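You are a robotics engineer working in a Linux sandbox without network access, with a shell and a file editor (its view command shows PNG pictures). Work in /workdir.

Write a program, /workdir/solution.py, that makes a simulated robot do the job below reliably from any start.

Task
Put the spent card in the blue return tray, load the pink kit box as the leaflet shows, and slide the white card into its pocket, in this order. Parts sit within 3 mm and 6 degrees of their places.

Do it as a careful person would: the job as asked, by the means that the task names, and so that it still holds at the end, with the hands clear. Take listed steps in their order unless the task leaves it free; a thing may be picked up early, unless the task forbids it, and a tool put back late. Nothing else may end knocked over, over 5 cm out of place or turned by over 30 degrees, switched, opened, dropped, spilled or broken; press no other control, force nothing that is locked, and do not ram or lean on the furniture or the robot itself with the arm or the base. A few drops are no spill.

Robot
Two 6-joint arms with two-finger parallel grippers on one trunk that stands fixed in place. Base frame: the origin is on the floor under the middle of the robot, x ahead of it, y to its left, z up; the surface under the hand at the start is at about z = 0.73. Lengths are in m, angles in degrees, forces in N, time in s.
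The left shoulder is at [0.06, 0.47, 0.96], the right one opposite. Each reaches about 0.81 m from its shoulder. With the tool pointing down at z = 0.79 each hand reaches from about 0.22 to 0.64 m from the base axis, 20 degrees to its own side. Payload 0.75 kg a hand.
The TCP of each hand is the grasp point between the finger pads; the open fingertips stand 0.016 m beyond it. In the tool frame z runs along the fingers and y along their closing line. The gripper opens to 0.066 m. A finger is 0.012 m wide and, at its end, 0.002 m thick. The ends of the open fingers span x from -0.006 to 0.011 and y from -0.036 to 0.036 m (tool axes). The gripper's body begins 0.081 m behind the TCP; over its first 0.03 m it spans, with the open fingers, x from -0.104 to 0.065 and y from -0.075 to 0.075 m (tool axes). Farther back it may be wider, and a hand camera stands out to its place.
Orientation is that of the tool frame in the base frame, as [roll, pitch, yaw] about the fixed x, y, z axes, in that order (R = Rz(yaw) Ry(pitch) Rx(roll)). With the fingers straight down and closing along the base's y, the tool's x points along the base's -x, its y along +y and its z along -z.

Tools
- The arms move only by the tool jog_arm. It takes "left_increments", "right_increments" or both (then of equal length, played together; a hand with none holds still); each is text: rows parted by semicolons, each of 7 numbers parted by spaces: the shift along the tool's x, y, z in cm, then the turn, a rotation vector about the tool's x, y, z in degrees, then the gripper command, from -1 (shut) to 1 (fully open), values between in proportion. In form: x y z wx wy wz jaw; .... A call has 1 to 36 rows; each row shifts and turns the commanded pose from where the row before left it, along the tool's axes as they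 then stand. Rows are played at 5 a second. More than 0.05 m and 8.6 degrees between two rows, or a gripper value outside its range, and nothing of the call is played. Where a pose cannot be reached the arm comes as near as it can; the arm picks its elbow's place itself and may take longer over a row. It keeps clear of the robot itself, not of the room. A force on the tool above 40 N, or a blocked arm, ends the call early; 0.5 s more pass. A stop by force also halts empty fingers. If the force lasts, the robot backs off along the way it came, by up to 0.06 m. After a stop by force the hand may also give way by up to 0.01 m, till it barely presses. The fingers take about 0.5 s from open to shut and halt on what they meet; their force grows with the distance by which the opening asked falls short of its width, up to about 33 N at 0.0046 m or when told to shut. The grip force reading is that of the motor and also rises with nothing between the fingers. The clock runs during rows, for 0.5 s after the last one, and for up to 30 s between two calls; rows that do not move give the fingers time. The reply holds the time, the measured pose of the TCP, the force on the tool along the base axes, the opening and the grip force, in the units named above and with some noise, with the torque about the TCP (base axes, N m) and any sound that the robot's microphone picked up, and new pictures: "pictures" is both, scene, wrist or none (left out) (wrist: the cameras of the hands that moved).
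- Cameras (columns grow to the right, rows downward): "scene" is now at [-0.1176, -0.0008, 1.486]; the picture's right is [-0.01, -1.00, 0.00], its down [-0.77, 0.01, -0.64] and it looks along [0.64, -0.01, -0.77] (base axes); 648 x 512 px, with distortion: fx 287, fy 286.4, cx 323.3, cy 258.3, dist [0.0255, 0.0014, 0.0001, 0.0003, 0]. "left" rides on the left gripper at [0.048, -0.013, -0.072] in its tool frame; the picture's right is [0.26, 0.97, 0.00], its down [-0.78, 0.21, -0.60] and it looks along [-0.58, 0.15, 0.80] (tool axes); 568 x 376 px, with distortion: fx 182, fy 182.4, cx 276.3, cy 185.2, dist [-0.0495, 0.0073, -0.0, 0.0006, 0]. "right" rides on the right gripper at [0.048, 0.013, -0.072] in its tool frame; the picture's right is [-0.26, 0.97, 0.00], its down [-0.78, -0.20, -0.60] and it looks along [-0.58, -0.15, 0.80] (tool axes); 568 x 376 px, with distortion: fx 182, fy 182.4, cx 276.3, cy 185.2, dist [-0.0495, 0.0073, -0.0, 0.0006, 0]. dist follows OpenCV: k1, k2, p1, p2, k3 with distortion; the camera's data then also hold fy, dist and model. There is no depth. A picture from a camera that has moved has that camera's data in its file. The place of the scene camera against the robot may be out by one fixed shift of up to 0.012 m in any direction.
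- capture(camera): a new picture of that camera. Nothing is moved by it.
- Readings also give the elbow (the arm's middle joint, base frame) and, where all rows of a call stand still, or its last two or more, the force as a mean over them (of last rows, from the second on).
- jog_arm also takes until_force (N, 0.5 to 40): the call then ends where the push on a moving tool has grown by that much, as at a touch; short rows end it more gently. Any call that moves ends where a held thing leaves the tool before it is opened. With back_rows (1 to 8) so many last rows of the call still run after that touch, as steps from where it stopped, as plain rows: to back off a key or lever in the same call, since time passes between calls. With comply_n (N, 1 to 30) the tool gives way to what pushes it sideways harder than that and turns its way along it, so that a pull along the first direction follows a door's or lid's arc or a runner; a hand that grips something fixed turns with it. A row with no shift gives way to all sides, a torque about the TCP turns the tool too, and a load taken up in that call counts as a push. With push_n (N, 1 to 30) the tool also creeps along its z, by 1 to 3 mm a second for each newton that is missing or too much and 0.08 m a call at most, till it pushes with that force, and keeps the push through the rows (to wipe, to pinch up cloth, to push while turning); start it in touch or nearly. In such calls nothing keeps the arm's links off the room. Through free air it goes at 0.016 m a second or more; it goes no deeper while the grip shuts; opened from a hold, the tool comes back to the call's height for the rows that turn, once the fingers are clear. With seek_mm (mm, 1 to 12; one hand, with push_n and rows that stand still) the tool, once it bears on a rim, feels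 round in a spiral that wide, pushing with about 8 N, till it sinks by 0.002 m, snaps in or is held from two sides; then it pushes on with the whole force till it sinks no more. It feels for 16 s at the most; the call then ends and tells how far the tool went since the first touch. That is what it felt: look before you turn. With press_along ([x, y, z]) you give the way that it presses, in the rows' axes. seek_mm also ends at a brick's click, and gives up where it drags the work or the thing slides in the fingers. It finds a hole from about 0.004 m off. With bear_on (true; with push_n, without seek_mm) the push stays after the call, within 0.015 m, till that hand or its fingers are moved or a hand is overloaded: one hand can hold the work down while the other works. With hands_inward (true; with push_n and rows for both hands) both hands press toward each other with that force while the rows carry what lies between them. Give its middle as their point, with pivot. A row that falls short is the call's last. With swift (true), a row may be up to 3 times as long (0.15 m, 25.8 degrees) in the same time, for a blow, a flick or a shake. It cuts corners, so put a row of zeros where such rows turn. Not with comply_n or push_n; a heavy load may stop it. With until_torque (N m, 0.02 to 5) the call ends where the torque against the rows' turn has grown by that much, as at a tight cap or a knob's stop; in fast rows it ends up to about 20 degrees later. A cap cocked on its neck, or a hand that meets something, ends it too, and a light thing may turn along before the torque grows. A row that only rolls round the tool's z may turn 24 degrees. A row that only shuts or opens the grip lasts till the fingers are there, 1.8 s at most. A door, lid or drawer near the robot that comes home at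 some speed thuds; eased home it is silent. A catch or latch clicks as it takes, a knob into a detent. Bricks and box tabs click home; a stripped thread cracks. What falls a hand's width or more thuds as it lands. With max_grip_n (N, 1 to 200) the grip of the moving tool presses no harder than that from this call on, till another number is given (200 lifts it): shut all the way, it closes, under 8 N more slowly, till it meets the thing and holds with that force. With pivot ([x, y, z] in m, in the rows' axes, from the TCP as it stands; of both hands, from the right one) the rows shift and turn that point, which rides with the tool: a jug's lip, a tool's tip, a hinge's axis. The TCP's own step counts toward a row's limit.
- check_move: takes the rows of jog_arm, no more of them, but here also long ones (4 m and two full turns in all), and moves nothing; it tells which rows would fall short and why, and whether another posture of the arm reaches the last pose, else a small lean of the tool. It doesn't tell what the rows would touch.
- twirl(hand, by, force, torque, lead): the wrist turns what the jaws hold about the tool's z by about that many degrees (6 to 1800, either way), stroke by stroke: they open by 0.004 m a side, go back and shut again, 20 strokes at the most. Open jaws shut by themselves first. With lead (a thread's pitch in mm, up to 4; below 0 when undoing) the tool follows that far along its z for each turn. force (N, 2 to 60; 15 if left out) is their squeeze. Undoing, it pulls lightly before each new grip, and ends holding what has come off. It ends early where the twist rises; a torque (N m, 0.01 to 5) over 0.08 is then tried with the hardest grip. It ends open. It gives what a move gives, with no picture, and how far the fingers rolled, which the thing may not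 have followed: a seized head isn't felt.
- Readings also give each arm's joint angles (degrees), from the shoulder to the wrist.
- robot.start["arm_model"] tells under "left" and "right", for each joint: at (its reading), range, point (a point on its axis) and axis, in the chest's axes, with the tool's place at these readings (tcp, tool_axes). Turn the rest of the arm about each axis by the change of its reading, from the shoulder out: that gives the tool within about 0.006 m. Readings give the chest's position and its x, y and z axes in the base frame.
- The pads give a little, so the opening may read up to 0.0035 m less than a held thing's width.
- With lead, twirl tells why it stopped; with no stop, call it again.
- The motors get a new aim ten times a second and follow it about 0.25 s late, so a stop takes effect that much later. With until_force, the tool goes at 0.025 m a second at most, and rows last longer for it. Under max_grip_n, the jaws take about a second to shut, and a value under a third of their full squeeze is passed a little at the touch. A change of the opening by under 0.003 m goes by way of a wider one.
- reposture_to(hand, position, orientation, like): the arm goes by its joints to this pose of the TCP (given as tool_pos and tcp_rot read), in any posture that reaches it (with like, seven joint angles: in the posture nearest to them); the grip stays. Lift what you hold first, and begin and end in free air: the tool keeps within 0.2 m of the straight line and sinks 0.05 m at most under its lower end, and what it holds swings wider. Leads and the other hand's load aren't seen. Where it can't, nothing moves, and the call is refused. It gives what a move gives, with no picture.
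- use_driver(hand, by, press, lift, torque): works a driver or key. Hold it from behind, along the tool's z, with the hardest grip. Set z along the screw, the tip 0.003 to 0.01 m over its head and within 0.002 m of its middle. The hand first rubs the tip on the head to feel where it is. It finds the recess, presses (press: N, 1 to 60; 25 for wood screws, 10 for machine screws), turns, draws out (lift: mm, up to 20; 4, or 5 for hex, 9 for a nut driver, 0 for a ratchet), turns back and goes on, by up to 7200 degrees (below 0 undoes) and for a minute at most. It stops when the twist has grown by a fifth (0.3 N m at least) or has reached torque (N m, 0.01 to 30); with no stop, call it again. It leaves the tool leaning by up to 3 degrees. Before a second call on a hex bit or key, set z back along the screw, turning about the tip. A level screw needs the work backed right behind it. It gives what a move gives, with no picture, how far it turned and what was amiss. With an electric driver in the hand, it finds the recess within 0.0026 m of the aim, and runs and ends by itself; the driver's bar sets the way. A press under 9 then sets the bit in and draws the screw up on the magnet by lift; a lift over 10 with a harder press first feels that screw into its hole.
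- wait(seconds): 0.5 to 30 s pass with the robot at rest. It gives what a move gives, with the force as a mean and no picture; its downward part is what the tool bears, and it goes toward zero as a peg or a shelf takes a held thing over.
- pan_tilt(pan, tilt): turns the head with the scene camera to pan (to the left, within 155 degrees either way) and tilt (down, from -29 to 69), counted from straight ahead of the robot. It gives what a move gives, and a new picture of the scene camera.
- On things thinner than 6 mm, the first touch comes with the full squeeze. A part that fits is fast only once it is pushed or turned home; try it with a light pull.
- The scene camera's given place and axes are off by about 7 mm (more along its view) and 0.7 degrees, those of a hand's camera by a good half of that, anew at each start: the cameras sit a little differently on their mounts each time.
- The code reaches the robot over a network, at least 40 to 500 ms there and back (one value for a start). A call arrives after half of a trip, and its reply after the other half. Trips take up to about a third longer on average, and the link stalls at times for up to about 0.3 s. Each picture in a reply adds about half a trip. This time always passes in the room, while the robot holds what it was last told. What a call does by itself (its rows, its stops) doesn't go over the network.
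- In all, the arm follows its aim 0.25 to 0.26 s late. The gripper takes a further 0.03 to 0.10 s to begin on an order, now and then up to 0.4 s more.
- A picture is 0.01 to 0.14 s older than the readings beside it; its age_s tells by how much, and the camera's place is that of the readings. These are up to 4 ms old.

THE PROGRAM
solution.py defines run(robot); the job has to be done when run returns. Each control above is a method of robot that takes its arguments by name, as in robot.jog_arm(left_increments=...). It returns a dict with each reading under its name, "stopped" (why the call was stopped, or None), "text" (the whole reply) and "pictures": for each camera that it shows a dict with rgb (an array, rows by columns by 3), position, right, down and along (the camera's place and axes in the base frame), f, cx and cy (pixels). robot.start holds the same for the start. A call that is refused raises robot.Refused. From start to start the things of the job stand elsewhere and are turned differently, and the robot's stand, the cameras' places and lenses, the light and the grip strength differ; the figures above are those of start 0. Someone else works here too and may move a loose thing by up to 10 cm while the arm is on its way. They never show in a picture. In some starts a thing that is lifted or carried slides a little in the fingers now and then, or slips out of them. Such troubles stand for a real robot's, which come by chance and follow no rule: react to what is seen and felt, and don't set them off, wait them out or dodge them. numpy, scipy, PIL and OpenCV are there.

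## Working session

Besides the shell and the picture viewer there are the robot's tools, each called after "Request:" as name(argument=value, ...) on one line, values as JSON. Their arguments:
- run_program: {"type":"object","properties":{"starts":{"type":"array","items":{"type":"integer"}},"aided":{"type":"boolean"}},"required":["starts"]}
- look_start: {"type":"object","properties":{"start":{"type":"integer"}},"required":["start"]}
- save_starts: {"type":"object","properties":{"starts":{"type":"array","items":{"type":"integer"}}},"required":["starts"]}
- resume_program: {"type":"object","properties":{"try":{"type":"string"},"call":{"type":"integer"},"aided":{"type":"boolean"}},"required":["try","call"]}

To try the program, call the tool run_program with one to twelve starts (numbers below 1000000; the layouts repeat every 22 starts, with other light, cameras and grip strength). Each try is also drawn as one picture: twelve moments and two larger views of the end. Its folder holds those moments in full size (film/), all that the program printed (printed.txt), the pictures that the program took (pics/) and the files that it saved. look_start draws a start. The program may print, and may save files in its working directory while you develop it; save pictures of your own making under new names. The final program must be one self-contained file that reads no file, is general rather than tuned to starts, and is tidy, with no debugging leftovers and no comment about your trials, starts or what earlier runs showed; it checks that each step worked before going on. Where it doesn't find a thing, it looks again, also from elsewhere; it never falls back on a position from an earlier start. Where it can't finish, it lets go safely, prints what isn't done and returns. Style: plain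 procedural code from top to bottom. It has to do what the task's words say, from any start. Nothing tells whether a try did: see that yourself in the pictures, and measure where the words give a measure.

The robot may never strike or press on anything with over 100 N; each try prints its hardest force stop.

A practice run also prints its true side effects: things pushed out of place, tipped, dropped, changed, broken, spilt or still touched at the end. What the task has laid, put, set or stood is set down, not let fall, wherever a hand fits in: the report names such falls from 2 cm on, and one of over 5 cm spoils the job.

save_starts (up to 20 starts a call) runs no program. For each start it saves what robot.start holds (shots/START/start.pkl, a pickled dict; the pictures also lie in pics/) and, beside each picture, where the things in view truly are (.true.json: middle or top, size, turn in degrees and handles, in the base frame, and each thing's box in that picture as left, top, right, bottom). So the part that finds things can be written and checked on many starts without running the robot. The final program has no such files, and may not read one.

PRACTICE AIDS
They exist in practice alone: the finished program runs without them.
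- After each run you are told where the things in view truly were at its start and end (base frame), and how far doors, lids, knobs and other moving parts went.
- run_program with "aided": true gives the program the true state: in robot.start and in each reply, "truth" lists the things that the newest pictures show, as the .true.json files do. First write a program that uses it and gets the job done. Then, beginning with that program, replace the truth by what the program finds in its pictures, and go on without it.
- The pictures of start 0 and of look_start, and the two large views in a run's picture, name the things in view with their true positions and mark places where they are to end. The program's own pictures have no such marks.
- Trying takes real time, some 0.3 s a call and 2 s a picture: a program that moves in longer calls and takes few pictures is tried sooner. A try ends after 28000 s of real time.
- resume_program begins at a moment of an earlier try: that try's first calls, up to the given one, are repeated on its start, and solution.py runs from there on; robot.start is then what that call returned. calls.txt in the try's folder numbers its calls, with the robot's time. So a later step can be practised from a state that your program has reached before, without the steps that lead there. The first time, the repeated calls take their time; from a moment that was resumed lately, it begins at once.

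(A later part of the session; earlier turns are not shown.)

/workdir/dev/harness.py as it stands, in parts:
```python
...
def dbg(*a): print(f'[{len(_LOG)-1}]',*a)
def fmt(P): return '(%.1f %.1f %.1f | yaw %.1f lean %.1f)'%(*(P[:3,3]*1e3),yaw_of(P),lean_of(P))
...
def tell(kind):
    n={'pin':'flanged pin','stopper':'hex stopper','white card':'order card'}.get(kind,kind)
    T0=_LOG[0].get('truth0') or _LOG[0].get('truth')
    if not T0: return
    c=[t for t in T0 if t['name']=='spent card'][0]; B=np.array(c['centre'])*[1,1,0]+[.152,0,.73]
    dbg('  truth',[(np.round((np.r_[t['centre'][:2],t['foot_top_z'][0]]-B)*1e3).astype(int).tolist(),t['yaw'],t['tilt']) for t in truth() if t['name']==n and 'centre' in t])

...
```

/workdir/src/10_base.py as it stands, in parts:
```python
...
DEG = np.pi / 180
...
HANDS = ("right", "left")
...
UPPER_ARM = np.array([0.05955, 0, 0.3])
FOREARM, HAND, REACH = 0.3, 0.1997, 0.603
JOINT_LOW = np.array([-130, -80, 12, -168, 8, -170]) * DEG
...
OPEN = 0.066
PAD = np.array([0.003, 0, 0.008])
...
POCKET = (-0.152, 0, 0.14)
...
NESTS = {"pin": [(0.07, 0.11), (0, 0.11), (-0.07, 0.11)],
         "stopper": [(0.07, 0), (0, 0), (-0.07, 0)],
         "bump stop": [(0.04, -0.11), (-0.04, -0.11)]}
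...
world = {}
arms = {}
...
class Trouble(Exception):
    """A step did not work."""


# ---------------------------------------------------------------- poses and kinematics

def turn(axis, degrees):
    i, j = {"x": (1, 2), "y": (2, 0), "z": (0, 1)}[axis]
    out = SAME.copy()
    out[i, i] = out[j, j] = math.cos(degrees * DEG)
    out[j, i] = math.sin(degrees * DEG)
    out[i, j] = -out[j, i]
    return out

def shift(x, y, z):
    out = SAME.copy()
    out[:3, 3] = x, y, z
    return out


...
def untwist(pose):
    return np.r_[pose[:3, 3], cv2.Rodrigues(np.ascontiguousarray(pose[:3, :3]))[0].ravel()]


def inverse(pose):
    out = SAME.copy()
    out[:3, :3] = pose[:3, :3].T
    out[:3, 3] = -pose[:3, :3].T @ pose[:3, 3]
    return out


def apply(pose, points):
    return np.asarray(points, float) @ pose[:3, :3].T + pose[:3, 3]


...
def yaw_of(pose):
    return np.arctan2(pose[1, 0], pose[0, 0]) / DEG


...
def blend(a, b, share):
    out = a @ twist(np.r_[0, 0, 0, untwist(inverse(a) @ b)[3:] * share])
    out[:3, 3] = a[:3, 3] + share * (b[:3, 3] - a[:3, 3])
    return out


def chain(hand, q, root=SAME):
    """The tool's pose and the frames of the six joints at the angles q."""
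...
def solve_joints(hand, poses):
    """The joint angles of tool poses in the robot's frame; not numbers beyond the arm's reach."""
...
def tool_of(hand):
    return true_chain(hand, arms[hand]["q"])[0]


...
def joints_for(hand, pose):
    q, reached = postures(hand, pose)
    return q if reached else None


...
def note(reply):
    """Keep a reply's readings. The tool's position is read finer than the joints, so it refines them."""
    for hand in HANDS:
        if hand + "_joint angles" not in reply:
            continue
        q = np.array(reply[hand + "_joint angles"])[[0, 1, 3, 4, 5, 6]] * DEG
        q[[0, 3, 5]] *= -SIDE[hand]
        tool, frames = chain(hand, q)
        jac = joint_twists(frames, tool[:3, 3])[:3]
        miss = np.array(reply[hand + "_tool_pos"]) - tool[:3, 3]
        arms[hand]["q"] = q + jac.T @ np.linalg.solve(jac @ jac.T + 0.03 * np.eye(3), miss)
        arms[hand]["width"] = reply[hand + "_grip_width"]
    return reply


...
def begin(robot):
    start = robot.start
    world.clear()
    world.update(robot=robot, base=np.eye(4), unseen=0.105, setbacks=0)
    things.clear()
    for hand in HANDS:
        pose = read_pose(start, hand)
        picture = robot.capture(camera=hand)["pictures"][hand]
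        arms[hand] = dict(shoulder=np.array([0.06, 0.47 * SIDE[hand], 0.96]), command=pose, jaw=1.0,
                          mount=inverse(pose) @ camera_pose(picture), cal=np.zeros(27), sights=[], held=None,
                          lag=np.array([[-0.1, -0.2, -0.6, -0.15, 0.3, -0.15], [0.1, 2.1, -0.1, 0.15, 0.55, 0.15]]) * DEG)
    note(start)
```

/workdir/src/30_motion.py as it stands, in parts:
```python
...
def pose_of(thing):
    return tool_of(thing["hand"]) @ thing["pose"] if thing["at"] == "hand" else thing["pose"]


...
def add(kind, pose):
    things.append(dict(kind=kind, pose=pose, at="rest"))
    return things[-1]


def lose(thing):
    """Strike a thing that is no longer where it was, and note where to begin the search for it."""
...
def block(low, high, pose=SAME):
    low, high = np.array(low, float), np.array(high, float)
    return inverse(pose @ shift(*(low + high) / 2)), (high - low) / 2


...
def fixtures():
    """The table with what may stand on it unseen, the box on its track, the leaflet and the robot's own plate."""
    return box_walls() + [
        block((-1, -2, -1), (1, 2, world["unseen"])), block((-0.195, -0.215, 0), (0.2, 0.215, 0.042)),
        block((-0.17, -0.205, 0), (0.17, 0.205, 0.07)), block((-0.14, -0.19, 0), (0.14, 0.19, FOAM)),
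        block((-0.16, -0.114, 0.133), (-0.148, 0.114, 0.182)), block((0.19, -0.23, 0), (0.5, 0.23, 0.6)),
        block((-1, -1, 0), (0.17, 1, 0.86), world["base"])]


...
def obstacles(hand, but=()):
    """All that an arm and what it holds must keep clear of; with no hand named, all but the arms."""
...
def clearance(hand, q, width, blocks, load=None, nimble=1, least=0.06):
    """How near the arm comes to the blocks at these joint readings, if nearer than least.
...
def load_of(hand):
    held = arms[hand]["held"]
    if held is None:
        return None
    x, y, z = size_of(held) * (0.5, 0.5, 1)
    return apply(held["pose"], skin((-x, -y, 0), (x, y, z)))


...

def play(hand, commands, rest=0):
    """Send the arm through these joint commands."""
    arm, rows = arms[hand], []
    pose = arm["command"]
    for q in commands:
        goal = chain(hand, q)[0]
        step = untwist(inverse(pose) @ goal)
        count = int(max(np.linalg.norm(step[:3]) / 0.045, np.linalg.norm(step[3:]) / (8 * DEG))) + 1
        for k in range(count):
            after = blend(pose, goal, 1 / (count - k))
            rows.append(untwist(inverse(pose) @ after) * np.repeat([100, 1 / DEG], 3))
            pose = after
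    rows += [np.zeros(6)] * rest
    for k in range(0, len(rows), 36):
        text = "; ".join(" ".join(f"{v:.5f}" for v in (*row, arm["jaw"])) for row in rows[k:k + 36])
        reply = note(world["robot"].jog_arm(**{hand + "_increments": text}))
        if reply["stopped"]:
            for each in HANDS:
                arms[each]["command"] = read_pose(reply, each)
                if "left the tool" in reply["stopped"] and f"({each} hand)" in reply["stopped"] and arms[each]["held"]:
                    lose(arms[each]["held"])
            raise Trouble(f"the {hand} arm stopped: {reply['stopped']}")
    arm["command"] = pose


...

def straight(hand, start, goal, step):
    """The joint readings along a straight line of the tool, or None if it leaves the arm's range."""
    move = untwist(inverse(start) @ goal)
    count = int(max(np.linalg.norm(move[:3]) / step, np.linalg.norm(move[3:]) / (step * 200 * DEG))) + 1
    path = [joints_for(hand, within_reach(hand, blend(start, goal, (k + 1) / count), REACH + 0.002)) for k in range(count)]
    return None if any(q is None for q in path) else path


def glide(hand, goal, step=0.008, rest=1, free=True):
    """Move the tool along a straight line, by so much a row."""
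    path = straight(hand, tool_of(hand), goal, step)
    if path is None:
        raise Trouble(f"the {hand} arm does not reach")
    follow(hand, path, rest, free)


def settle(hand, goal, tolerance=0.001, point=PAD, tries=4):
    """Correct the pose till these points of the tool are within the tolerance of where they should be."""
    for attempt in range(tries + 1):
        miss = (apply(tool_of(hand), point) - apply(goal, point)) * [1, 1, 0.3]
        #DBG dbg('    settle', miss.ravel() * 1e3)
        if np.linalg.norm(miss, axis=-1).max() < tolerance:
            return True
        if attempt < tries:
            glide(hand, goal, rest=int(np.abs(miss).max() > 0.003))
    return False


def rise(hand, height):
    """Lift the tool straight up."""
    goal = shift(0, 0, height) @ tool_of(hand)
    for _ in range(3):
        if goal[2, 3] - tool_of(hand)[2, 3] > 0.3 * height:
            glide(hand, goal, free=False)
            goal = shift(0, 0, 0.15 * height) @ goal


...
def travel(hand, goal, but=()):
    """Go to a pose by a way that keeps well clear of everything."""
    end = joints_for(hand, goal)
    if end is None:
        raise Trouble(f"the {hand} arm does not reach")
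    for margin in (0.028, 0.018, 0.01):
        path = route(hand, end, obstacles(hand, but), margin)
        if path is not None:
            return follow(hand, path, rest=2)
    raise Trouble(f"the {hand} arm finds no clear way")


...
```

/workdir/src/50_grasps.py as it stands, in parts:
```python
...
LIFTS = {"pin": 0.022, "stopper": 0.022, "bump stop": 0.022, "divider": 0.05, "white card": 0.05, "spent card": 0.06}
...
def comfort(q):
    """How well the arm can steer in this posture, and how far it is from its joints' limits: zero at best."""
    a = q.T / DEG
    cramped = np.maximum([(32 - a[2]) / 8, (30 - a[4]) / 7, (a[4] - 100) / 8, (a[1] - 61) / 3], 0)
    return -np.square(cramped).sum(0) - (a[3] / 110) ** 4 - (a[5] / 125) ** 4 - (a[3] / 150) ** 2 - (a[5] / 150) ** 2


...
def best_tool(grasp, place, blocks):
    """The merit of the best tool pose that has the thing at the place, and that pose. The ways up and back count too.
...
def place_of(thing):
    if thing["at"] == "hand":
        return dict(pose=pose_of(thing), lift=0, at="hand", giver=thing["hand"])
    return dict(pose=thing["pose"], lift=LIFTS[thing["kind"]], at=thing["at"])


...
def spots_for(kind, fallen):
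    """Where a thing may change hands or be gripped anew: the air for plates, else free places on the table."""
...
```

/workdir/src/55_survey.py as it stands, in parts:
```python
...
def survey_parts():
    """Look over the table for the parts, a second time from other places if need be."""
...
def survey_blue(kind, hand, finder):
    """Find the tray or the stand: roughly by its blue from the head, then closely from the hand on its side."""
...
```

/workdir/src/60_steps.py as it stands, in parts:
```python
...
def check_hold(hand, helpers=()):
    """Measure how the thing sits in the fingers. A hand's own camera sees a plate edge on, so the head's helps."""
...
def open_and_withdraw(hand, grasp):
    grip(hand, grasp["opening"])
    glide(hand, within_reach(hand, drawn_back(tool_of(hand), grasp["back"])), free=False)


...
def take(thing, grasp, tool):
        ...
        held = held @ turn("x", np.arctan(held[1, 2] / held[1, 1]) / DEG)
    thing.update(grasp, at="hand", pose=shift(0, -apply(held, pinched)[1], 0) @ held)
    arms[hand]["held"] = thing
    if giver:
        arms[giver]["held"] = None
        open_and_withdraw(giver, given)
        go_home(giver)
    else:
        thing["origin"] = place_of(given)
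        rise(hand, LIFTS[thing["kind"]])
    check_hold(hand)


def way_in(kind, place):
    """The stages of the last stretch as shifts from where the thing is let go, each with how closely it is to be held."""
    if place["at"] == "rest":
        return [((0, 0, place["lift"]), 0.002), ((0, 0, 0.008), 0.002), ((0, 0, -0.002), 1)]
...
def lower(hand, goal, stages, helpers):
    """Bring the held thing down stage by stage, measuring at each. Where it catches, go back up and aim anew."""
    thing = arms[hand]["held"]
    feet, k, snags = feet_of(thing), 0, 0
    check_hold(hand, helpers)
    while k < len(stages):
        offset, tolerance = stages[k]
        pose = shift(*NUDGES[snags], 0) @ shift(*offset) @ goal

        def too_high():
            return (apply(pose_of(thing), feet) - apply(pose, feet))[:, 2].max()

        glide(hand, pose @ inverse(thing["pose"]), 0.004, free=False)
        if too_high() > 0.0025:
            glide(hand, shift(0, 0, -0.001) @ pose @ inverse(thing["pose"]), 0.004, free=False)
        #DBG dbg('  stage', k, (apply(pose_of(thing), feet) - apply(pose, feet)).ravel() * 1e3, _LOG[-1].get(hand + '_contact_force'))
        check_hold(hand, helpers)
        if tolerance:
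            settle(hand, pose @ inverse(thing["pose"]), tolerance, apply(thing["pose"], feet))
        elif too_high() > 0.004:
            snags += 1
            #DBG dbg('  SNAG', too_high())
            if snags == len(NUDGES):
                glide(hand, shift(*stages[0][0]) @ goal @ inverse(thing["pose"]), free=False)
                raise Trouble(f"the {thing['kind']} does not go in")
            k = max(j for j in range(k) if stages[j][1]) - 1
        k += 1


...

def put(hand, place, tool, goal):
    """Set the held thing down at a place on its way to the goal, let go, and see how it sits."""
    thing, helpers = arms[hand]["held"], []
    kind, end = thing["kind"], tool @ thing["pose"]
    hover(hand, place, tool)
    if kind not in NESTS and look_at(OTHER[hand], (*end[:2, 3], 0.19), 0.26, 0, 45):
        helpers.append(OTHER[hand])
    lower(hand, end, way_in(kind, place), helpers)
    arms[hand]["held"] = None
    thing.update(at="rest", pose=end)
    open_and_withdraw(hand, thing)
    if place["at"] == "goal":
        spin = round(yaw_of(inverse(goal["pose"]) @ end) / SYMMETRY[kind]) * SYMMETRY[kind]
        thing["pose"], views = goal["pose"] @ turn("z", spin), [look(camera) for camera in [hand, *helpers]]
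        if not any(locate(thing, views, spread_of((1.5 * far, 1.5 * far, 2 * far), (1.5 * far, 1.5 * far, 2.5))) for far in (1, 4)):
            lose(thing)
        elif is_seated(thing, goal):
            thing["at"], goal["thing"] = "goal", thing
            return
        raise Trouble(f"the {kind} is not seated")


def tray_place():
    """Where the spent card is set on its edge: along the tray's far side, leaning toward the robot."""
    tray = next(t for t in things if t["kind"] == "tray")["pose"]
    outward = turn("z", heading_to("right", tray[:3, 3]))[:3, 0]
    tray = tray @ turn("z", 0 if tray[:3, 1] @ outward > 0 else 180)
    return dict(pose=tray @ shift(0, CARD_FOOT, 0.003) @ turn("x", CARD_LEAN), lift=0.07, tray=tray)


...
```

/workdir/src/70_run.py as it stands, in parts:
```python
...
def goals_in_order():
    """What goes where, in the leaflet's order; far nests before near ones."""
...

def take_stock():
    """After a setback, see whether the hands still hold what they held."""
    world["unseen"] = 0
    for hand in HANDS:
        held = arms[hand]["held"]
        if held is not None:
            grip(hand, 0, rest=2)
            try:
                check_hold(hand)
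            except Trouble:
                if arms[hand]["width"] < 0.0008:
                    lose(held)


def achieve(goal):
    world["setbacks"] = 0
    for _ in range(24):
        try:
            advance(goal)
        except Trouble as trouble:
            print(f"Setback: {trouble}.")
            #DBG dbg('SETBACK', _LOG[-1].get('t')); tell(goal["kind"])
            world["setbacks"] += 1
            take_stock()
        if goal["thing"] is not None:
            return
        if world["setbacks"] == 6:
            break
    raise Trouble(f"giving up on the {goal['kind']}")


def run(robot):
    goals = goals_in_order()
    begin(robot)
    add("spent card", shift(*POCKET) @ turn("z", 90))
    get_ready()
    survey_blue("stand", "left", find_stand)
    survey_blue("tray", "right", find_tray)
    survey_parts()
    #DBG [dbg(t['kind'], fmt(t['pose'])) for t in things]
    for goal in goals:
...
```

```bash
cd /workdir && python3 - <<'EOF'
import re
def sub(path, old, new, count=1):
    s=open(path).read(); assert old in s, (path, old[:60]); open(path,'w').write(s.replace(old,new) if count==0 else s.replace(old,new,count))
B,M,G,T,R='src/10_base.py','src/30_motion.py','src/50_grasps.py','src/60_steps.py','src/70_run.py'
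sub(B,'''        arms[hand]["width"] = reply[hand + "_grip_width"]
''','''        arms[hand].update(width=reply[hand + "_grip_width"], joints=list(reply[hand + "_joint angles"]))
''')
sub(B,'''cal=np.zeros(27), sights=[], held=None,
                          lag=np.array([[-0.1, -0.2, -0.6, -0.15, 0.3, -0.15], [0.1, 2.1, -0.1, 0.15, 0.55, 0.15]]) * DEG)''','''cal=np.zeros(27), sights=[], held=None,
                          lag=np.zeros((2, 6)))''')
s=open(M).read()
a=s.index('def play(hand'); b=s.index('def straight(')
s=s[:a]+'''MOST_LAG = np.array([0.4, 1.2, 1.0, 0.7, 0.6, 0.7]) * DEG


def lag_of(hand, q):
    """How far friction and weight keep each joint off its command, after a turn forward and after a turn back."""
    held = arms[hand]["held"]
    reach = UPPER_ARM[0] * np.cos(q[1]) + UPPER_ARM[2] * np.sin(q[1]) + FOREARM * np.sin(q[1] + q[2])
    load = 0.25 * (held is not None and "card" not in held["kind"])
    usual = [[-0.1, 2.8 * reach - 0.85 + load, -0.2, -0.1, 0.1, -0.1], [0.1, 5.6 * reach + load, 0.45, 0.1, 0.45, 0.1]]
    return np.array(usual) * DEG + arms[hand]["lag"]


def heed(reply):
    """Keep a move's readings, and strike what has slipped out of a hand."""
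    note(reply)
    for hand in HANDS:
        if f"({hand} hand): the held thing left" in (reply["stopped"] or "") and arms[hand]["held"] is not None:
            lose(arms[hand]["held"])
    return reply


def reset_command(hand):
    """Rows count from the commanded pose, which no reading tells; so command the pose in which the arm rests as it is."""
    arm, robot = arms[hand], world["robot"]
    arm["command"] = pose = chain(hand, arm["q"] - lag_of(hand, arm["q"]).mean(0))[0]
    angles = [np.arctan2(pose[2, 1], pose[2, 2]) / DEG, np.arcsin(-pose[2, 0]) / DEG, yaw_of(pose)]
    try:
        reply = heed(robot.reposture_to(hand=hand, position=pose[:3, 3].tolist(), orientation=np.array(angles).tolist(), like=arm["joints"]))
        arm["unsure"] = bool(reply["stopped"])
    except robot.Refused:
        arm["unsure"] = True
    #DBG dbg('  reset', hand, arm["unsure"])
    if arm["unsure"]:
        arm["command"] = chain(hand, arm["q"])[0]


def play(hand, commands, rest=0):
    """Send the arm through these joint commands."""
    arm, rows = arms[hand], []
    pose = arm["command"]
    for q in commands:
        goal = chain(hand, q)[0]
        step = untwist(inverse(pose) @ goal)
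        count = int(max(np.linalg.norm(step[:3]) / 0.045, np.linalg.norm(step[3:]) / (8 * DEG))) + 1
        for k in range(count):
            after = blend(pose, goal, 1 / (count - k))
            rows.append(untwist(inverse(pose) @ after) * np.repeat([100, 1 / DEG], 3))
            pose = after
    rows += [np.zeros(6)] * rest
    for k in range(0, len(rows), 36):
        text = "; ".join(" ".join(f"{v:.5f}" for v in (*row, arm["jaw"])) for row in rows[k:k + 36])
        reply = heed(world["robot"].jog_arm(**{hand + "_increments": text}))
        arm["unsure"] |= "out of reach" in reply["text"]
        if reply["stopped"]:
            for each in arms.values():
                each["unsure"] = True
            raise Trouble(f"the {hand} arm {reply['stopped']}")
    arm["command"] = pose


def follow(hand, path, rest=0):
    """Go through these joint readings. Each joint trails its command, so that leads by as much; what is left over is learned."""
    arm = arms[hand]
    if arm["unsure"]:
        reset_command(hand)
    command, last, commands, way = solve_joints(hand, arm["command"]), arm["q"], [], np.zeros(6)
    command = last if np.isnan(command).any() else command
    for q in path:
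        moving = np.abs(q - last) > 0.07 * DEG
        way = np.where(moving, np.sign(q - last), way)
        command = np.where(moving, q - np.where(way > 0, *lag_of(hand, q)), command)
        command[2] = max(command[2], JOINT_LOW[2] + DEG)
        last = np.where(moving, q, last)
        commands.append(command)
    play(hand, commands, rest)
    shares = np.where([way > 0, way < 0], [0.6, 0.8, 0.7, 0.6, 0.6, 0.6], [0.45, 0.1, 0.35, 0.45, 0.45, 0.45])
    #DBG arm['miss'] = (arm["q"] - last) / DEG * (way != 0)
    arm["lag"] = np.clip(arm["lag"] + shares * (arm["q"] - last) * (way != 0), -MOST_LAG, MOST_LAG)


'''+s[b:]
open(M,'w').write(s)
sub(B,'lag=np.zeros((2, 6)))','lag=np.zeros((2, 6)), unsure=True)')
sub(M,'def glide(hand, goal, step=0.008, rest=1, free=True):','def glide(hand, goal, step=0.008, rest=1):')
sub(M,'follow(hand, path, rest, free)','follow(hand, path, rest)')
sub(M,'''def rise(hand, height):
    """Lift the tool straight up."""
    goal = shift(0, 0, height) @ tool_of(hand)
    for _ in range(3):
        if goal[2, 3] - tool_of(hand)[2, 3] > 0.3 * height:
            glide(hand, goal, free=False)
            goal = shift(0, 0, 0.15 * height) @ goal
''','''def descend(hand, goal):
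    """Lower the tool slowly toward a pose where it may meet something. Being held up there is not learned as friction."""
    lag = arms[hand]["lag"]
    for _ in range(2):
        glide(hand, goal, 0.004)
        if apply(tool_of(hand), PAD)[2] - apply(goal, PAD)[2] < 0.002:
            return
    arms[hand]["lag"] = lag


def rise(hand, height):
    """Lift the tool straight up."""
    goal = shift(0, 0, height) @ tool_of(hand)
    for _ in range(3):
        if goal[2, 3] - tool_of(hand)[2, 3] > 0.3 * height:
            glide(hand, goal)
''')
sub(M,'''    end = joints_for(hand, goal)
    if end is None:
        raise Trouble(f"the {hand} arm does not reach")
''','''    end = joints_for(hand, goal)
    if end is None:
        raise Trouble(f"the {hand} arm does not reach")
    arms[hand]["lag"] = arms[hand]["lag"] * 0.7
''')
sub(M,'block((-1, -1, 0), (0.17, 1, 0.86), world["base"])','block((-1, -1, 0), (0.182, 1, 0.872), world["base"])')
sub(G,'(32 - a[2]) / 8','(42 - a[2]) / 8')
s=open(T).read()
s=s.replace(', free=False','')
s=s.replace('''        glide(hand, pose @ inverse(thing["pose"]), 0.004)
        if too_high() > 0.0025:
            glide(hand, shift(0, 0, -0.001) @ pose @ inverse(thing["pose"]), 0.004)
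''','''        descend(hand, pose @ inverse(thing["pose"]))
''')
s=s.replace("_LOG[-1].get(hand + '_contact_force'))","_LOG[-1].get(hand + '_contact_force'), 'el %.0f' % (arms[hand]['q'][2] / DEG), 'lag', arms[hand]['lag'][:, 1:3].T.ravel() / DEG)")
s=s.replace('''    glide(hand, tool, 0.003)
    card.update''','''    descend(hand, tool)
    card.update''')
open(T,'w').write(s)
EOF
grep -n "free" src/30_motion.py src/60_steps.py; cat dev/feas.py
```

```text
import os,sys,time; sys.path.insert(0,'/workdir/dev')
from off import *
from layouts import layout
def setup(s):
    T=layout(s); B=np.array(T['spent card'][0]['centre'])*[1,1,0]+[.152,0,.73]
    L=load(7) if 'L7' not in globals() else L7; globals()['L7']=L
    state(L,62); S.world['base']=shift(*-B)
    for h in HANDS: S.arms[h]['cal'][:]=0
    S.things.clear()
    names={'flanged pin':'pin','hex stopper':'stopper','bump stop':'bump stop','divider':'divider','order card':'white card','spent card':'spent card'}
    for n,k in names.items():
        for t in T[n]:
            S.things.append(dict(kind=k,at='rest',pose=shift(*(np.r_[t['centre'][:2],t['foot_top_z'][0]]-B))@turn('z',t['yaw']+(90 if k in('divider','stopper') else 0))))
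    t=T['blue return tray'][0];S.things.append(dict(kind='tray',at='rest',pose=shift(*(np.r_[t['top'][:2],.73]-B))@turn('z',t['yaw'])))
    return B
def tilt(g): return int(round(np.arctan2(-g['pose'][0,2],-g['pose'][2,2])/DEG))
def desc(g):
    p=apply(inverse(g['pose']),PAD)*1e3
    return '%s%d^%d%s'%(g['hand'][0].upper(),tilt(g),round(p[2]),'' if g['kind'] in NESTS else '@%d'%round(-p[0]))
def chainof(g,pl,goal):
    s=desc(g)
    while pl['at']!='goal': g,pl=pl['next']; s+='>'+desc(g)
    return s+('s%d'%round(pl['short']*1e3) if pl['short'] else '')+'l'*('giver' in pl)
if __name__=='__main__':
  for s in [int(a) for a in sys.argv[1:]] or range(22):
    B=setup(s); t0=time.time(); out=[]
    d=[t for t in S.things if t['kind']=='divider']; w=[t for t in S.things if t['kind']=='white card'][0]
    S.things.append(dict(kind='stand',at='rest',pose=min(d,key=lambda t:np.linalg.norm(t['pose'][:3,3]-w['pose'][:3,3]))['pose']@shift(0,0,-.008)))
    goals=[(p['kind'],p) for p in goals_in_order()]; goals[0][1].update(tray_place())
    for k,goal in goals:
        if os.environ.get('K') and k not in os.environ['K']:
            [t for t in S.things if t['kind']==k and t['at']=='rest'][0].update(at='goal',pose=goal['pose']); continue
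        c=[t for t in S.things if t['kind']==k and t['at']=='rest']; goal['kind']=k
        t,g,tool,pl=plan(c,goal,False) or plan(c,goal,True) or (c[0],None,None,None); m=S.world['merit']
        out.append('FAIL' if g is None else '%s(%.0f)'%(chainof(g,pl,goal),-m))
        t.update(at='goal',pose=goal['pose'])
    print(s,B[:2],' '.join(out),'%.0fs'%(time.time()-t0),flush=True)
```

```bash
cd /workdir && python3 - <<'EOF'
def sub(path, old, new, count=1):
    s=open(path).read(); assert old in s, (path, old[:60]); open(path,'w').write(s.replace(old,new,count))
T,R='src/60_steps.py','src/70_run.py'
sub(T,'''        thing["origin"] = place_of(given)
        rise(hand, LIFTS[thing["kind"]])
    check_hold(hand)
''','''        thing["origin"] = place_of(given)
        rise(hand, LIFTS[thing["kind"]])
    check_hold(hand)
    x, y, z = apply(inverse(thing["pose"]), PAD) - pinched
    if thing["kind"] in NESTS and np.hypot(x, y) > 0.0065:
        put(hand, thing["origin"], thing["origin"]["pose"] @ inverse(thing["pose"]))
        raise Trouble(f"the {thing['kind']} slid to the edge of the fingers")
''')
sub(T,'def put(hand, place, tool, goal):','def put(hand, place, tool, goal=None):')
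sub(T,'''def tray_place():''','''def set_aside(hand):
    """Put down what a hand still holds: where it came from, on a free spot, or else gently on what is below it."""
    thing = arms[hand]["held"]
    for place in [thing["origin"]] + spots_for(thing["kind"], False):
        tool = best_tool(thing, place, obstacles(None, [thing]))[1]
        if place["at"] == "rest" and tool is not None and thing["kind"] != "spent card" and attempt(put, hand, place, tool):
            return
    if arms[hand]["held"] is thing:
        blocks, drop = obstacles(hand), 0
        while clearance(hand, joints_for(hand, shift(0, 0, -drop) @ tool_of(hand)), OPEN / 2, blocks, load_of(hand)) > 0.004:
            drop += 0.004
        attempt(descend, hand, shift(0, 0, -drop) @ tool_of(hand))
        thing.update(pose=pose_of(thing), at="rest")
        arms[hand]["held"] = None
        open_and_withdraw(hand, thing)


def tray_place():''')
s=open(R).read()
a=s.index('def take_stock'); s=s[:a]+'''def take_stock():
    """After a setback, see whether the hands still hold what they held."""
    world["unseen"] = 0
    for hand in HANDS:
        if arms[hand]["held"] is not None:
            attempt(grip, hand, 0, 2)
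        if arms[hand]["held"] is not None and not attempt(check_hold, hand) and arms[hand]["width"] < 0.0008:
            lose(arms[hand]["held"])


def achieve(goal):
    """Work toward a goal till it is reached or too much has gone wrong."""
    world["setbacks"] = 0
    for _ in range(30):
        if not attempt(advance, goal):
            #DBG dbg('SETBACK', next(r['t'] for r in reversed(_LOG) if r.get('t'))); tell(goal["kind"])
            world["setbacks"] += 1
            take_stock()
        if goal["thing"] is not None or world["setbacks"] == 7:
            break
    return goal["thing"] is not None


def survey():
    survey_blue("stand", "left", find_stand)
    survey_blue("tray", "right", find_tray)
    survey_parts()
    #DBG [dbg(t['kind'], fmt(t['pose'])) for t in things]


def run(robot):
    goals = goals_in_order()
    begin(robot)
    add("spent card", shift(*POCKET) @ turn("z", 90))
    if any(attempt(get_ready) for _ in range(2)) and any(attempt(survey) for _ in range(2)):
        for goal in goals:
            if not achieve(goal):
                break
    for hand in HANDS:
        if arms[hand]["held"] is not None:
            attempt(set_aside, hand)
        attempt(go_home, hand)
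    undone = [goal["kind"] for goal in goals if goal["thing"] is None]
    print(f"Not in place: {', '.join(undone)}." if undone else "The job is done.")
'''
open(R,'w').write(s)
sub('src/10_base.py','''    """A step did not work."""
''','''    """A step did not work."""


def attempt(step, *arguments):
    """Do a step and tell whether it worked; if not, say why."""
    try:
        step(*arguments)
    except (Trouble, world["robot"].Refused) as trouble:
        print(f"Setback: {trouble}.")
        return False
    return True
''')
sub('src/30_motion.py','''    for attempt in range(tries + 1):''','''    for done in range(tries + 1):''')
sub('src/30_motion.py','''        if attempt < tries:''','''        if done < tries:''')
EOF
grep -n "attempt" src/*.py | grep -v "attempt(" ; export OPENBLAS_NUM_THREADS=1; ./build.sh dev; (timeout 550 python3 dev/feas.py 19 6 18 16 0 2>&1 | cut -c1-330)
```

```text
1929 solution.py
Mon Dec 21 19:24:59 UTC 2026
19 [0.62 0.  ] R8^59@95(5) R0^27>L46^42s6(29) R0^27>L39^34(13) R32^27>L-16^27(18) R57^29s4l(42) R46^22(5) R32^27s4(20) R39^41s6(13) R16^23(8) L24^66@95>R32^80@95s8(26) L32^80@95s8(15) L8^59@80(3) 9s
6 [ 0.52 -0.05] R0^59@0(1) R53^27(6) R39^27(5) R32^34(10) R32^22(5) R16^22(3) R0^22(0) R8^23(3) R0^23(2) L16^66@110>R24^80@95(22) L24^80@95(12) L0^59@80(2) 4s
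18 [0.62 0.05] R24^59@80(9) R16^27>L46^34s6(18) R0^27>L39^27(10) R24^27>L0^27(12) L53^21(15) R0^22>L39^21(13) R32^22>L24^21(18) R46^41s6(23) R24^41(12) L46^80@95s16(35) L39^66@0(6) L0^59@60(2) 9s
16 [0.52 0.1 ] R8^59@95(6) L32^27(2) R16^27>L16^27(10) R16^27>L0^27(10) L24^21(2) R46^22(7) R0^22>L16^22(13) R32^41(10) R-16^23s6(7) L32^66@0(2) L8^66@0(0) L0^59@0(0) 9s
0 [0.57 0.  ] R0^59@80(3) R0^27>L32^34s6(15) R0^27>L24^27(9) R0^27>L0^27(9) R53^21(7) R46^22(6) R24^21s4(7) R32^23s6(7) R8^23(4) L16^66@110>R24^80@95(24) L16^66@95s8(12) L0^59@60(2) 6s
```

Request:
run_program(starts=[44,45,47,49,50,53,57,60,62,63], aided=true)

```text
start 44: the program ran to its end; ended at 1575 s after 822 calls; force stops 0; side effects: none; picture: runs/018_start44/film.png
truly, at the start (base frame, m): spent card middle [0.418, 0.0, 0.907], turned -90.0 degrees; blue return tray top [0.713, -0.406, 0.733], turned -120.0 degrees; divider middle [0.481, 0.429, 0.786], turned -94.0 degrees; divider middle [0.478, 0.38, 0.786], turned -94.0 degrees; flanged pin middle [0.416, -0.317, 0.759], turned 167.0 degrees; flanged pin middle [0.411, -0.538, 0.755], turned -26.0 degrees; flanged pin middle [0.519, -0.343, 0.759], turned 34.0 degrees; hex stopper middle [0.451, -0.393, 0.751], turned -12.0 degrees; hex stopper middle [0.477, -0.23, 0.747], turned 169.0 degrees; hex stopper middle [0.337, -0.468, 0.747], turned 5.0 degrees; bump stop middle [0.351, -0.205, 0.753], turned 24.0 degrees; bump stop middle [0.325, -0.342, 0.753], turned 66.0 degrees; order card middle [0.474, 0.329, 0.775], turned -4.0 degrees; kit box middle [0.564, 0.0, 0.844], turned -90.0 degrees
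truly, at the end (base frame, m): spent card middle [0.723, -0.411, 0.735], turned -118.0 degrees; blue return tray top [0.713, -0.406, 0.733], turned -120.0 degrees; divider middle [0.481, 0.429, 0.786], turned -94.0 degrees; divider middle [0.478, 0.38, 0.786], turned -94.0 degrees; flanged pin middle [0.492, 0.108, 0.849], turned 36.0 degrees; flanged pin middle [0.562, 0.108, 0.849], turned -165.0 degrees; flanged pin middle [0.632, 0.109, 0.849], turned -148.0 degrees; hex stopper middle [0.632, -0.002, 0.844], turned -90.0 degrees; hex stopper middle [0.354, -0.43, 0.747], turned 91.0 degrees; hex stopper middle [0.561, 0.004, 0.844], turned -158.0 degrees; bump stop middle [0.351, -0.205, 0.753], turned 24.0 degrees; bump stop middle [0.325, -0.342, 0.753], turned 66.0 degrees; order card middle [0.474, 0.329, 0.775], turned -4.0 degrees; picking tray middle [0.471, -0.364, 0.735], turned -90.0 degrees; slotted stand middle [0.478, 0.38, 0.745], turned -94.0 degrees

start 45: the program ran to its end; ended at 1579 s after 1301 calls; force stops 0; side effects: none; picture: runs/018_start45/film.png
truly, at the start (base frame, m): spent card middle [0.368, 0.05, 0.907], turned -90.0 degrees; blue return tray top [0.656, -0.356, 0.733], turned -68.0 degrees; divider middle [0.588, 0.488, 0.786], turned -105.0 degrees; divider middle [0.575, 0.44, 0.786], turned -105.0 degrees; flanged pin middle [0.428, -0.252, 0.759], turned -105.0 degrees; flanged pin middle [0.501, -0.46, 0.755], turned -17.0 degrees; flanged pin middle [0.265, -0.214, 0.755], turned -135.0 degrees; hex stopper middle [0.294, -0.277, 0.747], turned 42.0 degrees; hex stopper middle [0.407, -0.482, 0.747], turned 119.0 degrees; hex stopper middle [0.361, -0.265, 0.751], turned 126.0 degrees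; bump stop middle [0.302, -0.119, 0.753], turned -41.0 degrees; bump stop middle [0.29, -0.41, 0.753], turned -39.0 degrees; order card middle [0.562, 0.391, 0.775], turned -15.0 degrees; kit box middle [0.514, 0.05, 0.844], turned -90.0 degrees; picking tray middle [0.42, -0.315, 0.735], turned -90.0 degrees
truly, at the end (base frame, m): spent card middle [0.663, -0.352, 0.735], turned 110.0 degrees; blue return tray top [0.653, -0.355, 0.733], turned -67.0 degrees; divider middle [0.524, -0.005, 0.852], turned -89.0 degrees; divider middle [0.522, 0.105, 0.852], turned -89.0 degrees; flanged pin middle [0.592, 0.161, 0.849], turned -33.0 degrees; hex stopper middle [0.594, 0.051, 0.844], turned -89.0 degrees; bump stop middle [0.566, -0.059, 0.847], turned -29.0 degrees; bump stop middle [0.486, -0.061, 0.847], turned 103.0 degrees; order card middle [0.362, 0.052, 0.968], turned -94.0 degrees; picking tray middle [0.42, -0.315, 0.735], turned -90.0 degrees; slotted stand middle [0.407, 0.096, 0.929], turned 176.0 degrees

start 47: the program ran to its end; ended at 941 s after 532 calls; force stops 0; side effects: none; picture: runs/018_start47/film.png
truly, at the start (base frame, m): spent card middle [0.368, 0.05, 0.907], turned -90.0 degrees; blue return tray top [0.701, -0.317, 0.733], turned -85.0 degrees; divider middle [0.603, 0.435, 0.786], turned -93.0 degrees; divider middle [0.6, 0.385, 0.786], turned -93.0 degrees; flanged pin middle [0.292, -0.307, 0.755], turned -67.0 degrees; flanged pin middle [0.285, -0.245, 0.755], turned 140.0 degrees; flanged pin middle [0.5, -0.3, 0.759], turned -148.0 degrees; hex stopper middle [0.299, -0.079, 0.747], turned 50.0 degrees; hex stopper middle [0.376, -0.32, 0.751], turned 85.0 degrees; hex stopper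 middle [0.286, -0.411, 0.747], turned -116.0 degrees; bump stop middle [0.293, -0.17, 0.753], turned -131.0 degrees; bump stop middle [0.407, -0.399, 0.757], turned -39.0 degrees; order card middle [0.598, 0.335, 0.775], turned -3.0 degrees; kit box middle [0.514, 0.05, 0.844], turned -90.0 degrees; picking tray middle [0.425, -0.328, 0.735], turned -93.0 degrees
truly, at the end (base frame, m): spent card middle [0.713, -0.316, 0.735], turned -87.0 degrees; blue return tray top [0.698, -0.319, 0.733], turned -87.0 degrees; divider middle [0.52, 0.106, 0.852], turned -90.0 degrees; divider middle [0.519, -0.004, 0.852], turned -90.0 degrees; flanged pin middle [0.52, 0.162, 0.849], turned 53.0 degrees; flanged pin middle [0.45, 0.162, 0.849], turned -180.0 degrees; flanged pin middle [0.59, 0.161, 0.849], turned -106.0 degrees; hex stopper middle [0.59, 0.051, 0.844], turned 28.0 degrees; hex stopper middle [0.52, 0.051, 0.844], turned 34.0 degrees; hex stopper middle [0.45, 0.051, 0.844], turned -149.0 degrees; bump stop middle [0.48, -0.059, 0.847], turned -51.0 degrees; bump stop middle [0.559, -0.059, 0.847], turned -98.0 degrees; order card middle [0.365, 0.05, 0.907], turned -90.0 degrees; picking tray middle [0.427, -0.329, 0.735], turned -93.0 degrees; slotted stand middle [0.6, 0.385, 0.745], turned -93.0 degrees

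start 49: the program ran to its end; ended at 157 s after 75 calls; force stops 0; side effects: kb spent is still touched; kb spent was dropped, not set down; spent card was let fall 70 cm into its place; picture: runs/018_start49/film.png
truly, at the start (base frame, m): spent card middle [0.418, 0.05, 0.907], turned -90.0 degrees; blue return tray top [0.678, -0.361, 0.733], turned -88.0 degrees; divider middle [0.44, 0.464, 0.786], turned -62.0 degrees; divider middle [0.463, 0.42, 0.786], turned -62.0 degrees; flanged pin middle [0.342, -0.138, 0.755], turned -173.0 degrees; flanged pin middle [0.351, -0.353, 0.755], turned -168.0 degrees; flanged pin middle [0.34, -0.218, 0.755], turned -136.0 degrees; hex stopper middle [0.34, 0.104, 0.747], turned -6.0 degrees; hex stopper middle [0.419, -0.257, 0.751], turned 110.0 degrees; hex stopper middle [0.622, -0.201, 0.747], turned 85.0 degrees; bump stop middle [0.54, -0.281, 0.757], turned -73.0 degrees; bump stop middle [0.515, -0.479, 0.753], turned 15.0 degrees; order card middle [0.487, 0.375, 0.775], turned 28.0 degrees; kit box middle [0.564, 0.05, 0.844], turned -90.0 degrees; picking tray middle [0.47, -0.315, 0.735], turned -90.0 degrees; slotted stand middle [0.463, 0.42, 0.745], turned -62.0 degrees
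truly, at the end (base frame, m): blue return tray top [0.678, -0.361, 0.733], turned -88.0 degrees; divider middle [0.44, 0.464, 0.786], turned -62.0 degrees; divider middle [0.463, 0.42, 0.786], turned -62.0 degrees; flanged pin middle [0.342, -0.138, 0.755], turned -173.0 degrees; flanged pin middle [0.351, -0.353, 0.755], turned -168.0 degrees; flanged pin middle [0.34, -0.218, 0.755], turned -136.0 degrees; hex stopper middle [0.34, 0.104, 0.747], turned -6.0 degrees; hex stopper middle [0.419, -0.257, 0.751], turned 110.0 degrees; hex stopper middle [0.622, -0.201, 0.747], turned 85.0 degrees; bump stop middle [0.54, -0.281, 0.757], turned -73.0 degrees; bump stop middle [0.515, -0.479, 0.753], turned 15.0 degrees; order card middle [0.487, 0.375, 0.775], turned 28.0 degrees; slotted stand middle [0.463, 0.42, 0.745], turned -62.0 degrees; picking tray middle [0.47, -0.315, 0.735], turned -90.0 degrees

start 50: the program ran to its end; ended at 2344 s after 793 calls; force stops 0; side effects: kb plug0 on the floor; picture: runs/018_start50/film.png
truly, at the start (base frame, m): spent card middle [0.368, -0.05, 0.907], turned -90.0 degrees; blue return tray top [0.623, -0.458, 0.733], turned -105.0 degrees; divider middle [0.584, 0.328, 0.786], turned -117.0 degrees; divider middle [0.561, 0.283, 0.786], turned -117.0 degrees; flanged pin middle [0.442, -0.381, 0.759], turned 11.0 degrees; flanged pin middle [0.293, -0.395, 0.755], turned 101.0 degrees; flanged pin middle [0.306, -0.223, 0.755], turned -144.0 degrees; hex stopper middle [0.282, -0.301, 0.747], turned 166.0 degrees; hex stopper middle [0.458, -0.57, 0.747], turned 86.0 degrees; hex stopper middle [0.287, -0.077, 0.747], turned 70.0 degrees; bump stop middle [0.421, -0.48, 0.757], turned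 -102.0 degrees; bump stop middle [0.304, -0.568, 0.753], turned -83.0 degrees; order card middle [0.538, 0.238, 0.775], turned -27.0 degrees; kit box middle [0.514, -0.05, 0.844], turned -90.0 degrees; picking tray middle [0.42, -0.415, 0.735], turned -90.0 degrees; return tray middle [0.623, -0.458, 0.752], turned -105.0 degrees
truly, at the end (base frame, m): spent card middle [0.632, -0.458, 0.735], turned -106.0 degrees; blue return tray top [0.624, -0.455, 0.733], turned -106.0 degrees; divider middle [0.584, 0.328, 0.786], turned -117.0 degrees; divider middle [0.561, 0.283, 0.786], turned -117.0 degrees; flanged pin middle [0.591, 0.063, 0.849], turned -56.0 degrees; flanged pin middle [0.521, 0.062, 0.849], turned 34.0 degrees; flanged pin middle [0.452, 0.061, 0.849], turned -84.0 degrees; hex stopper middle [0.591, -0.048, 0.844], turned -30.0 degrees; hex stopper middle [0.522, -0.049, 0.844], turned 147.0 degrees; bump stop middle [0.423, -0.48, 0.757], turned -103.0 degrees; bump stop middle [0.304, -0.568, 0.753], turned -83.0 degrees; order card middle [0.538, 0.238, 0.775], turned -27.0 degrees; picking tray middle [0.423, -0.415, 0.735], turned -90.0 degrees; return tray middle [0.624, -0.455, 0.752], turned -106.0 degrees

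start 53: the program ran to its end; ended at 1389 s after 855 calls; force stops 0; side effects: none; picture: runs/018_start53/film.png
truly, at the start (base frame, m): spent card middle [0.368, 0.05, 0.907], turned -90.0 degrees; blue return tray top [0.616, -0.315, 0.733], turned -101.0 degrees; divider middle [0.425, 0.443, 0.786], turned -66.0 degrees; divider middle [0.446, 0.397, 0.786], turned -66.0 degrees; flanged pin middle [0.458, -0.192, 0.755], turned -25.0 degrees; flanged pin middle [0.417, -0.372, 0.759], turned -7.0 degrees; flanged pin middle [0.283, -0.311, 0.755], turned 161.0 degrees; hex stopper middle [0.415, -0.315, 0.751], turned -32.0 degrees; hex stopper middle [0.461, -0.259, 0.751], turned -89.0 degrees; hex stopper middle [0.6, -0.484, 0.747], turned -104.0 degrees; bump stop middle [0.478, -0.315, 0.757], turned -79.0 degrees; bump stop middle [0.324, -0.479, 0.753], turned -17.0 degrees; order card middle [0.466, 0.351, 0.775], turned 24.0 degrees; kit box middle [0.514, 0.05, 0.844], turned -90.0 degrees; picking tray middle [0.42, -0.315, 0.735], turned -90.0 degrees
truly, at the end (base frame, m): spent card middle [0.638, -0.312, 0.735], turned -101.0 degrees; blue return tray top [0.623, -0.313, 0.733], turned -101.0 degrees; divider middle [0.516, 0.105, 0.852], turned -89.0 degrees; divider middle [0.519, -0.005, 0.852], turned -90.0 degrees; flanged pin middle [0.448, 0.16, 0.849], turned -108.0 degrees; flanged pin middle [0.587, 0.161, 0.849], turned 143.0 degrees; flanged pin middle [0.517, 0.16, 0.849], turned -101.0 degrees; hex stopper middle [0.449, 0.05, 0.844], turned -30.0 degrees; hex stopper middle [0.519, 0.05, 0.844], turned -150.0 degrees; hex stopper middle [0.588, 0.052, 0.844], turned -149.0 degrees; bump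 stop middle [0.481, -0.06, 0.847], turned -149.0 degrees; bump stop middle [0.559, -0.06, 0.847], turned -105.0 degrees; order card middle [0.363, 0.048, 0.907], turned -89.0 degrees; slotted stand middle [0.446, 0.397, 0.745], turned -66.0 degrees; picking tray middle [0.436, -0.312, 0.735], turned -77.0 degrees

start 57: the program ran to its end; ended at 741 s after 443 calls; force stops 0; side effects: none; picture: runs/018_start57/film.png
truly, at the start (base frame, m): spent card middle [0.418, 0.0, 0.907], turned -90.0 degrees; blue return tray top [0.75, -0.381, 0.733], turned -86.0 degrees; divider middle [0.603, 0.437, 0.786], turned -116.0 degrees; divider middle [0.581, 0.392, 0.786], turned -116.0 degrees; flanged pin middle [0.495, -0.243, 0.755], turned 99.0 degrees; flanged pin middle [0.342, -0.082, 0.755], turned -146.0 degrees; flanged pin middle [0.323, -0.324, 0.755], turned 42.0 degrees; hex stopper middle [0.34, -0.39, 0.747], turned -95.0 degrees; hex stopper middle [0.622, -0.27, 0.747], turned -126.0 degrees; hex stopper middle [0.393, -0.537, 0.747], turned -176.0 degrees; bump stop middle [0.562, -0.519, 0.753], turned 3.0 degrees; bump stop middle [0.468, -0.328, 0.757], turned -14.0 degrees; order card middle [0.558, 0.347, 0.775], turned -26.0 degrees; kit box middle [0.564, 0.0, 0.844], turned -90.0 degrees; picking tray middle [0.47, -0.365, 0.735], turned -90.0 degrees
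truly, at the end (base frame, m): spent card middle [0.761, -0.381, 0.735], turned -85.0 degrees; blue return tray top [0.75, -0.381, 0.733], turned -87.0 degrees; divider middle [0.603, 0.437, 0.786], turned -116.0 degrees; divider middle [0.57, -0.066, 0.856], turned 86.0 degrees; flanged pin middle [0.5, 0.11, 0.849], turned 81.0 degrees; flanged pin middle [0.64, 0.111, 0.849], turned -117.0 degrees; flanged pin middle [0.57, 0.109, 0.849], turned 151.0 degrees; hex stopper middle [0.5, -0.002, 0.849], turned 142.0 degrees; hex stopper middle [0.641, 0.0, 0.844], turned -150.0 degrees; hex stopper middle [0.57, 0.0, 0.844], turned -31.0 degrees; bump stop middle [0.61, -0.11, 0.847], turned 42.0 degrees; bump stop middle [0.53, -0.111, 0.847], turned -25.0 degrees; order card middle [0.559, 0.348, 0.775], turned -26.0 degrees; picking tray middle [0.47, -0.366, 0.735], turned -90.0 degrees; slotted stand middle [0.581, 0.392, 0.745], turned -116.0 degrees

start 60: the program ran to its end; ended at 817 s after 507 calls; force stops 0; side effects: none; picture: runs/018_start60/film.png
truly, at the start (base frame, m): spent card middle [0.368, 0.1, 0.907], turned -90.0 degrees; blue return tray top [0.67, -0.278, 0.733], turned -62.0 degrees; divider middle [0.553, 0.498, 0.786], turned -63.0 degrees; divider middle [0.576, 0.453, 0.786], turned -63.0 degrees; flanged pin middle [0.302, -0.169, 0.755], turned 43.0 degrees; flanged pin middle [0.408, -0.226, 0.759], turned 20.0 degrees; flanged pin middle [0.476, -0.282, 0.759], turned 150.0 degrees; hex stopper middle [0.319, -0.412, 0.747], turned -169.0 degrees; hex stopper middle [0.288, -0.115, 0.747], turned 6.0 degrees; hex stopper middle [0.405, -0.421, 0.747], turned -30.0 degrees; bump stop middle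 [0.378, -0.138, 0.755], turned -108.0 degrees; bump stop middle [0.279, -0.29, 0.753], turned 134.0 degrees; order card middle [0.599, 0.408, 0.775], turned 27.0 degrees; kit box middle [0.514, 0.1, 0.844], turned -90.0 degrees; picking tray middle [0.42, -0.265, 0.735], turned -90.0 degrees; slotted stand middle [0.576, 0.453, 0.745], turned -63.0 degrees
truly, at the end (base frame, m): spent card middle [0.677, -0.277, 0.735], turned 114.0 degrees; blue return tray top [0.669, -0.278, 0.733], turned -62.0 degrees; divider middle [0.521, 0.155, 0.852], turned -90.0 degrees; divider middle [0.522, 0.046, 0.852], turned -90.0 degrees; flanged pin middle [0.592, 0.21, 0.849], turned 122.0 degrees; flanged pin middle [0.521, 0.211, 0.849], turned -79.0 degrees; flanged pin middle [0.452, 0.21, 0.849], turned 158.0 degrees; hex stopper middle [0.452, 0.1, 0.844], turned -153.0 degrees; hex stopper middle [0.591, 0.101, 0.844], turned 27.0 degrees; hex stopper middle [0.522, 0.1, 0.844], turned 151.0 degrees; bump stop middle [0.562, -0.01, 0.847], turned -97.0 degrees; bump stop middle [0.482, -0.011, 0.847], turned -3.0 degrees; order card middle [0.366, 0.099, 0.907], turned -90.0 degrees; slotted stand middle [0.576, 0.453, 0.745], turned -63.0 degrees; picking tray middle [0.42, -0.265, 0.735], turned -90.0 degrees

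start 62: the program ran to its end; ended at 1276 s after 670 calls; force stops 0; side effects: none; picture: runs/018_start62/film.png
truly, at the start (base frame, m): spent card middle [0.468, 0.05, 0.907], turned -90.0 degrees; blue return tray top [0.697, -0.295, 0.733], turned -89.0 degrees; divider middle [0.56, 0.473, 0.786], turned -60.0 degrees; divider middle [0.585, 0.43, 0.786], turned -60.0 degrees; flanged pin middle [0.678, -0.473, 0.755], turned 12.0 degrees; flanged pin middle [0.454, -0.382, 0.759], turned 109.0 degrees; flanged pin middle [0.44, -0.478, 0.755], turned 85.0 degrees; hex stopper middle [0.406, -0.06, 0.747], turned 155.0 degrees; hex stopper middle [0.537, -0.227, 0.751], turned 125.0 degrees; hex stopper middle [0.583, -0.308, 0.751], turned 27.0 degrees; bump stop middle [0.388, -0.225, 0.753], turned 4.0 degrees; bump stop middle [0.368, -0.357, 0.753], turned 88.0 degrees; order card middle [0.61, 0.386, 0.775], turned 30.0 degrees; kit box middle [0.614, 0.05, 0.844], turned -90.0 degrees; picking tray middle [0.52, -0.315, 0.735], turned -90.0 degrees; return tray middle [0.697, -0.295, 0.752], turned -89.0 degrees
truly, at the end (base frame, m): spent card middle [0.704, -0.288, 0.735], turned -86.0 degrees; blue return tray top [0.697, -0.295, 0.733], turned -89.0 degrees; divider middle [0.625, 0.104, 0.852], turned -90.0 degrees; divider middle [0.624, -0.006, 0.852], turned -90.0 degrees; flanged pin middle [0.551, 0.159, 0.849], turned -167.0 degrees; flanged pin middle [0.692, 0.159, 0.849], turned -89.0 degrees; flanged pin middle [0.623, 0.16, 0.849], turned -56.0 degrees; hex stopper middle [0.692, 0.049, 0.844], turned 151.0 degrees; hex stopper middle [0.622, 0.05, 0.844], turned -89.0 degrees; hex stopper middle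 [0.553, 0.046, 0.849], turned 168.0 degrees; bump stop middle [0.662, -0.061, 0.847], turned -93.0 degrees; bump stop middle [0.583, -0.061, 0.847], turned 57.0 degrees; order card middle [0.61, 0.386, 0.775], turned 30.0 degrees; kit box middle [0.617, 0.049, 0.844], turned -90.0 degrees; slotted stand middle [0.585, 0.429, 0.745], turned -60.0 degrees; leaflet middle [0.919, 0.048, 0.993], turned -91.0 degrees

start 63: the program ran to its end; ended at 1072 s after 776 calls; force stops 0; side effects: none; picture: runs/018_start63/film.png
truly, at the start (base frame, m): spent card middle [0.468, 0.0, 0.907], turned -90.0 degrees; blue return tray top [0.723, -0.372, 0.733], turned -102.0 degrees; divider middle [0.626, 0.356, 0.786], turned -85.0 degrees; divider middle [0.63, 0.307, 0.786], turned -85.0 degrees; flanged pin middle [0.414, -0.158, 0.755], turned -39.0 degrees; flanged pin middle [0.508, -0.427, 0.759], turned -157.0 degrees; flanged pin middle [0.373, -0.307, 0.755], turned -32.0 degrees; hex stopper middle [0.56, -0.237, 0.747], turned 128.0 degrees; hex stopper middle [0.41, -0.513, 0.747], turned -24.0 degrees; hex stopper middle [0.555, -0.365, 0.751], turned -37.0 degrees; bump stop middle [0.488, -0.305, 0.757], turned 156.0 degrees; bump stop middle [0.476, -0.537, 0.753], turned -4.0 degrees; order card middle [0.635, 0.256, 0.775], turned 5.0 degrees; kit box middle [0.614, 0.0, 0.844], turned -90.0 degrees
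truly, at the end (base frame, m): spent card middle [0.743, -0.369, 0.735], turned -106.0 degrees; blue return tray top [0.726, -0.374, 0.733], turned -106.0 degrees; divider middle [0.626, 0.356, 0.786], turned -85.0 degrees; divider middle [0.63, 0.307, 0.786], turned -85.0 degrees; flanged pin middle [0.556, 0.112, 0.849], turned -142.0 degrees; flanged pin middle [0.696, 0.109, 0.849], turned -10.0 degrees; flanged pin middle [0.626, 0.109, 0.849], turned 129.0 degrees; hex stopper middle [0.561, -0.331, 0.751], turned 149.0 degrees; hex stopper middle [0.41, -0.513, 0.747], turned -24.0 degrees; hex stopper middle [0.694, -0.001, 0.844], turned -90.0 degrees; bump stop middle [0.489, -0.305, 0.757], turned 156.0 degrees; bump stop middle [0.476, -0.537, 0.753], turned -4.0 degrees; order card middle [0.635, 0.256, 0.775], turned 5.0 degrees; picking tray middle [0.521, -0.365, 0.735], turned -90.0 degrees
```

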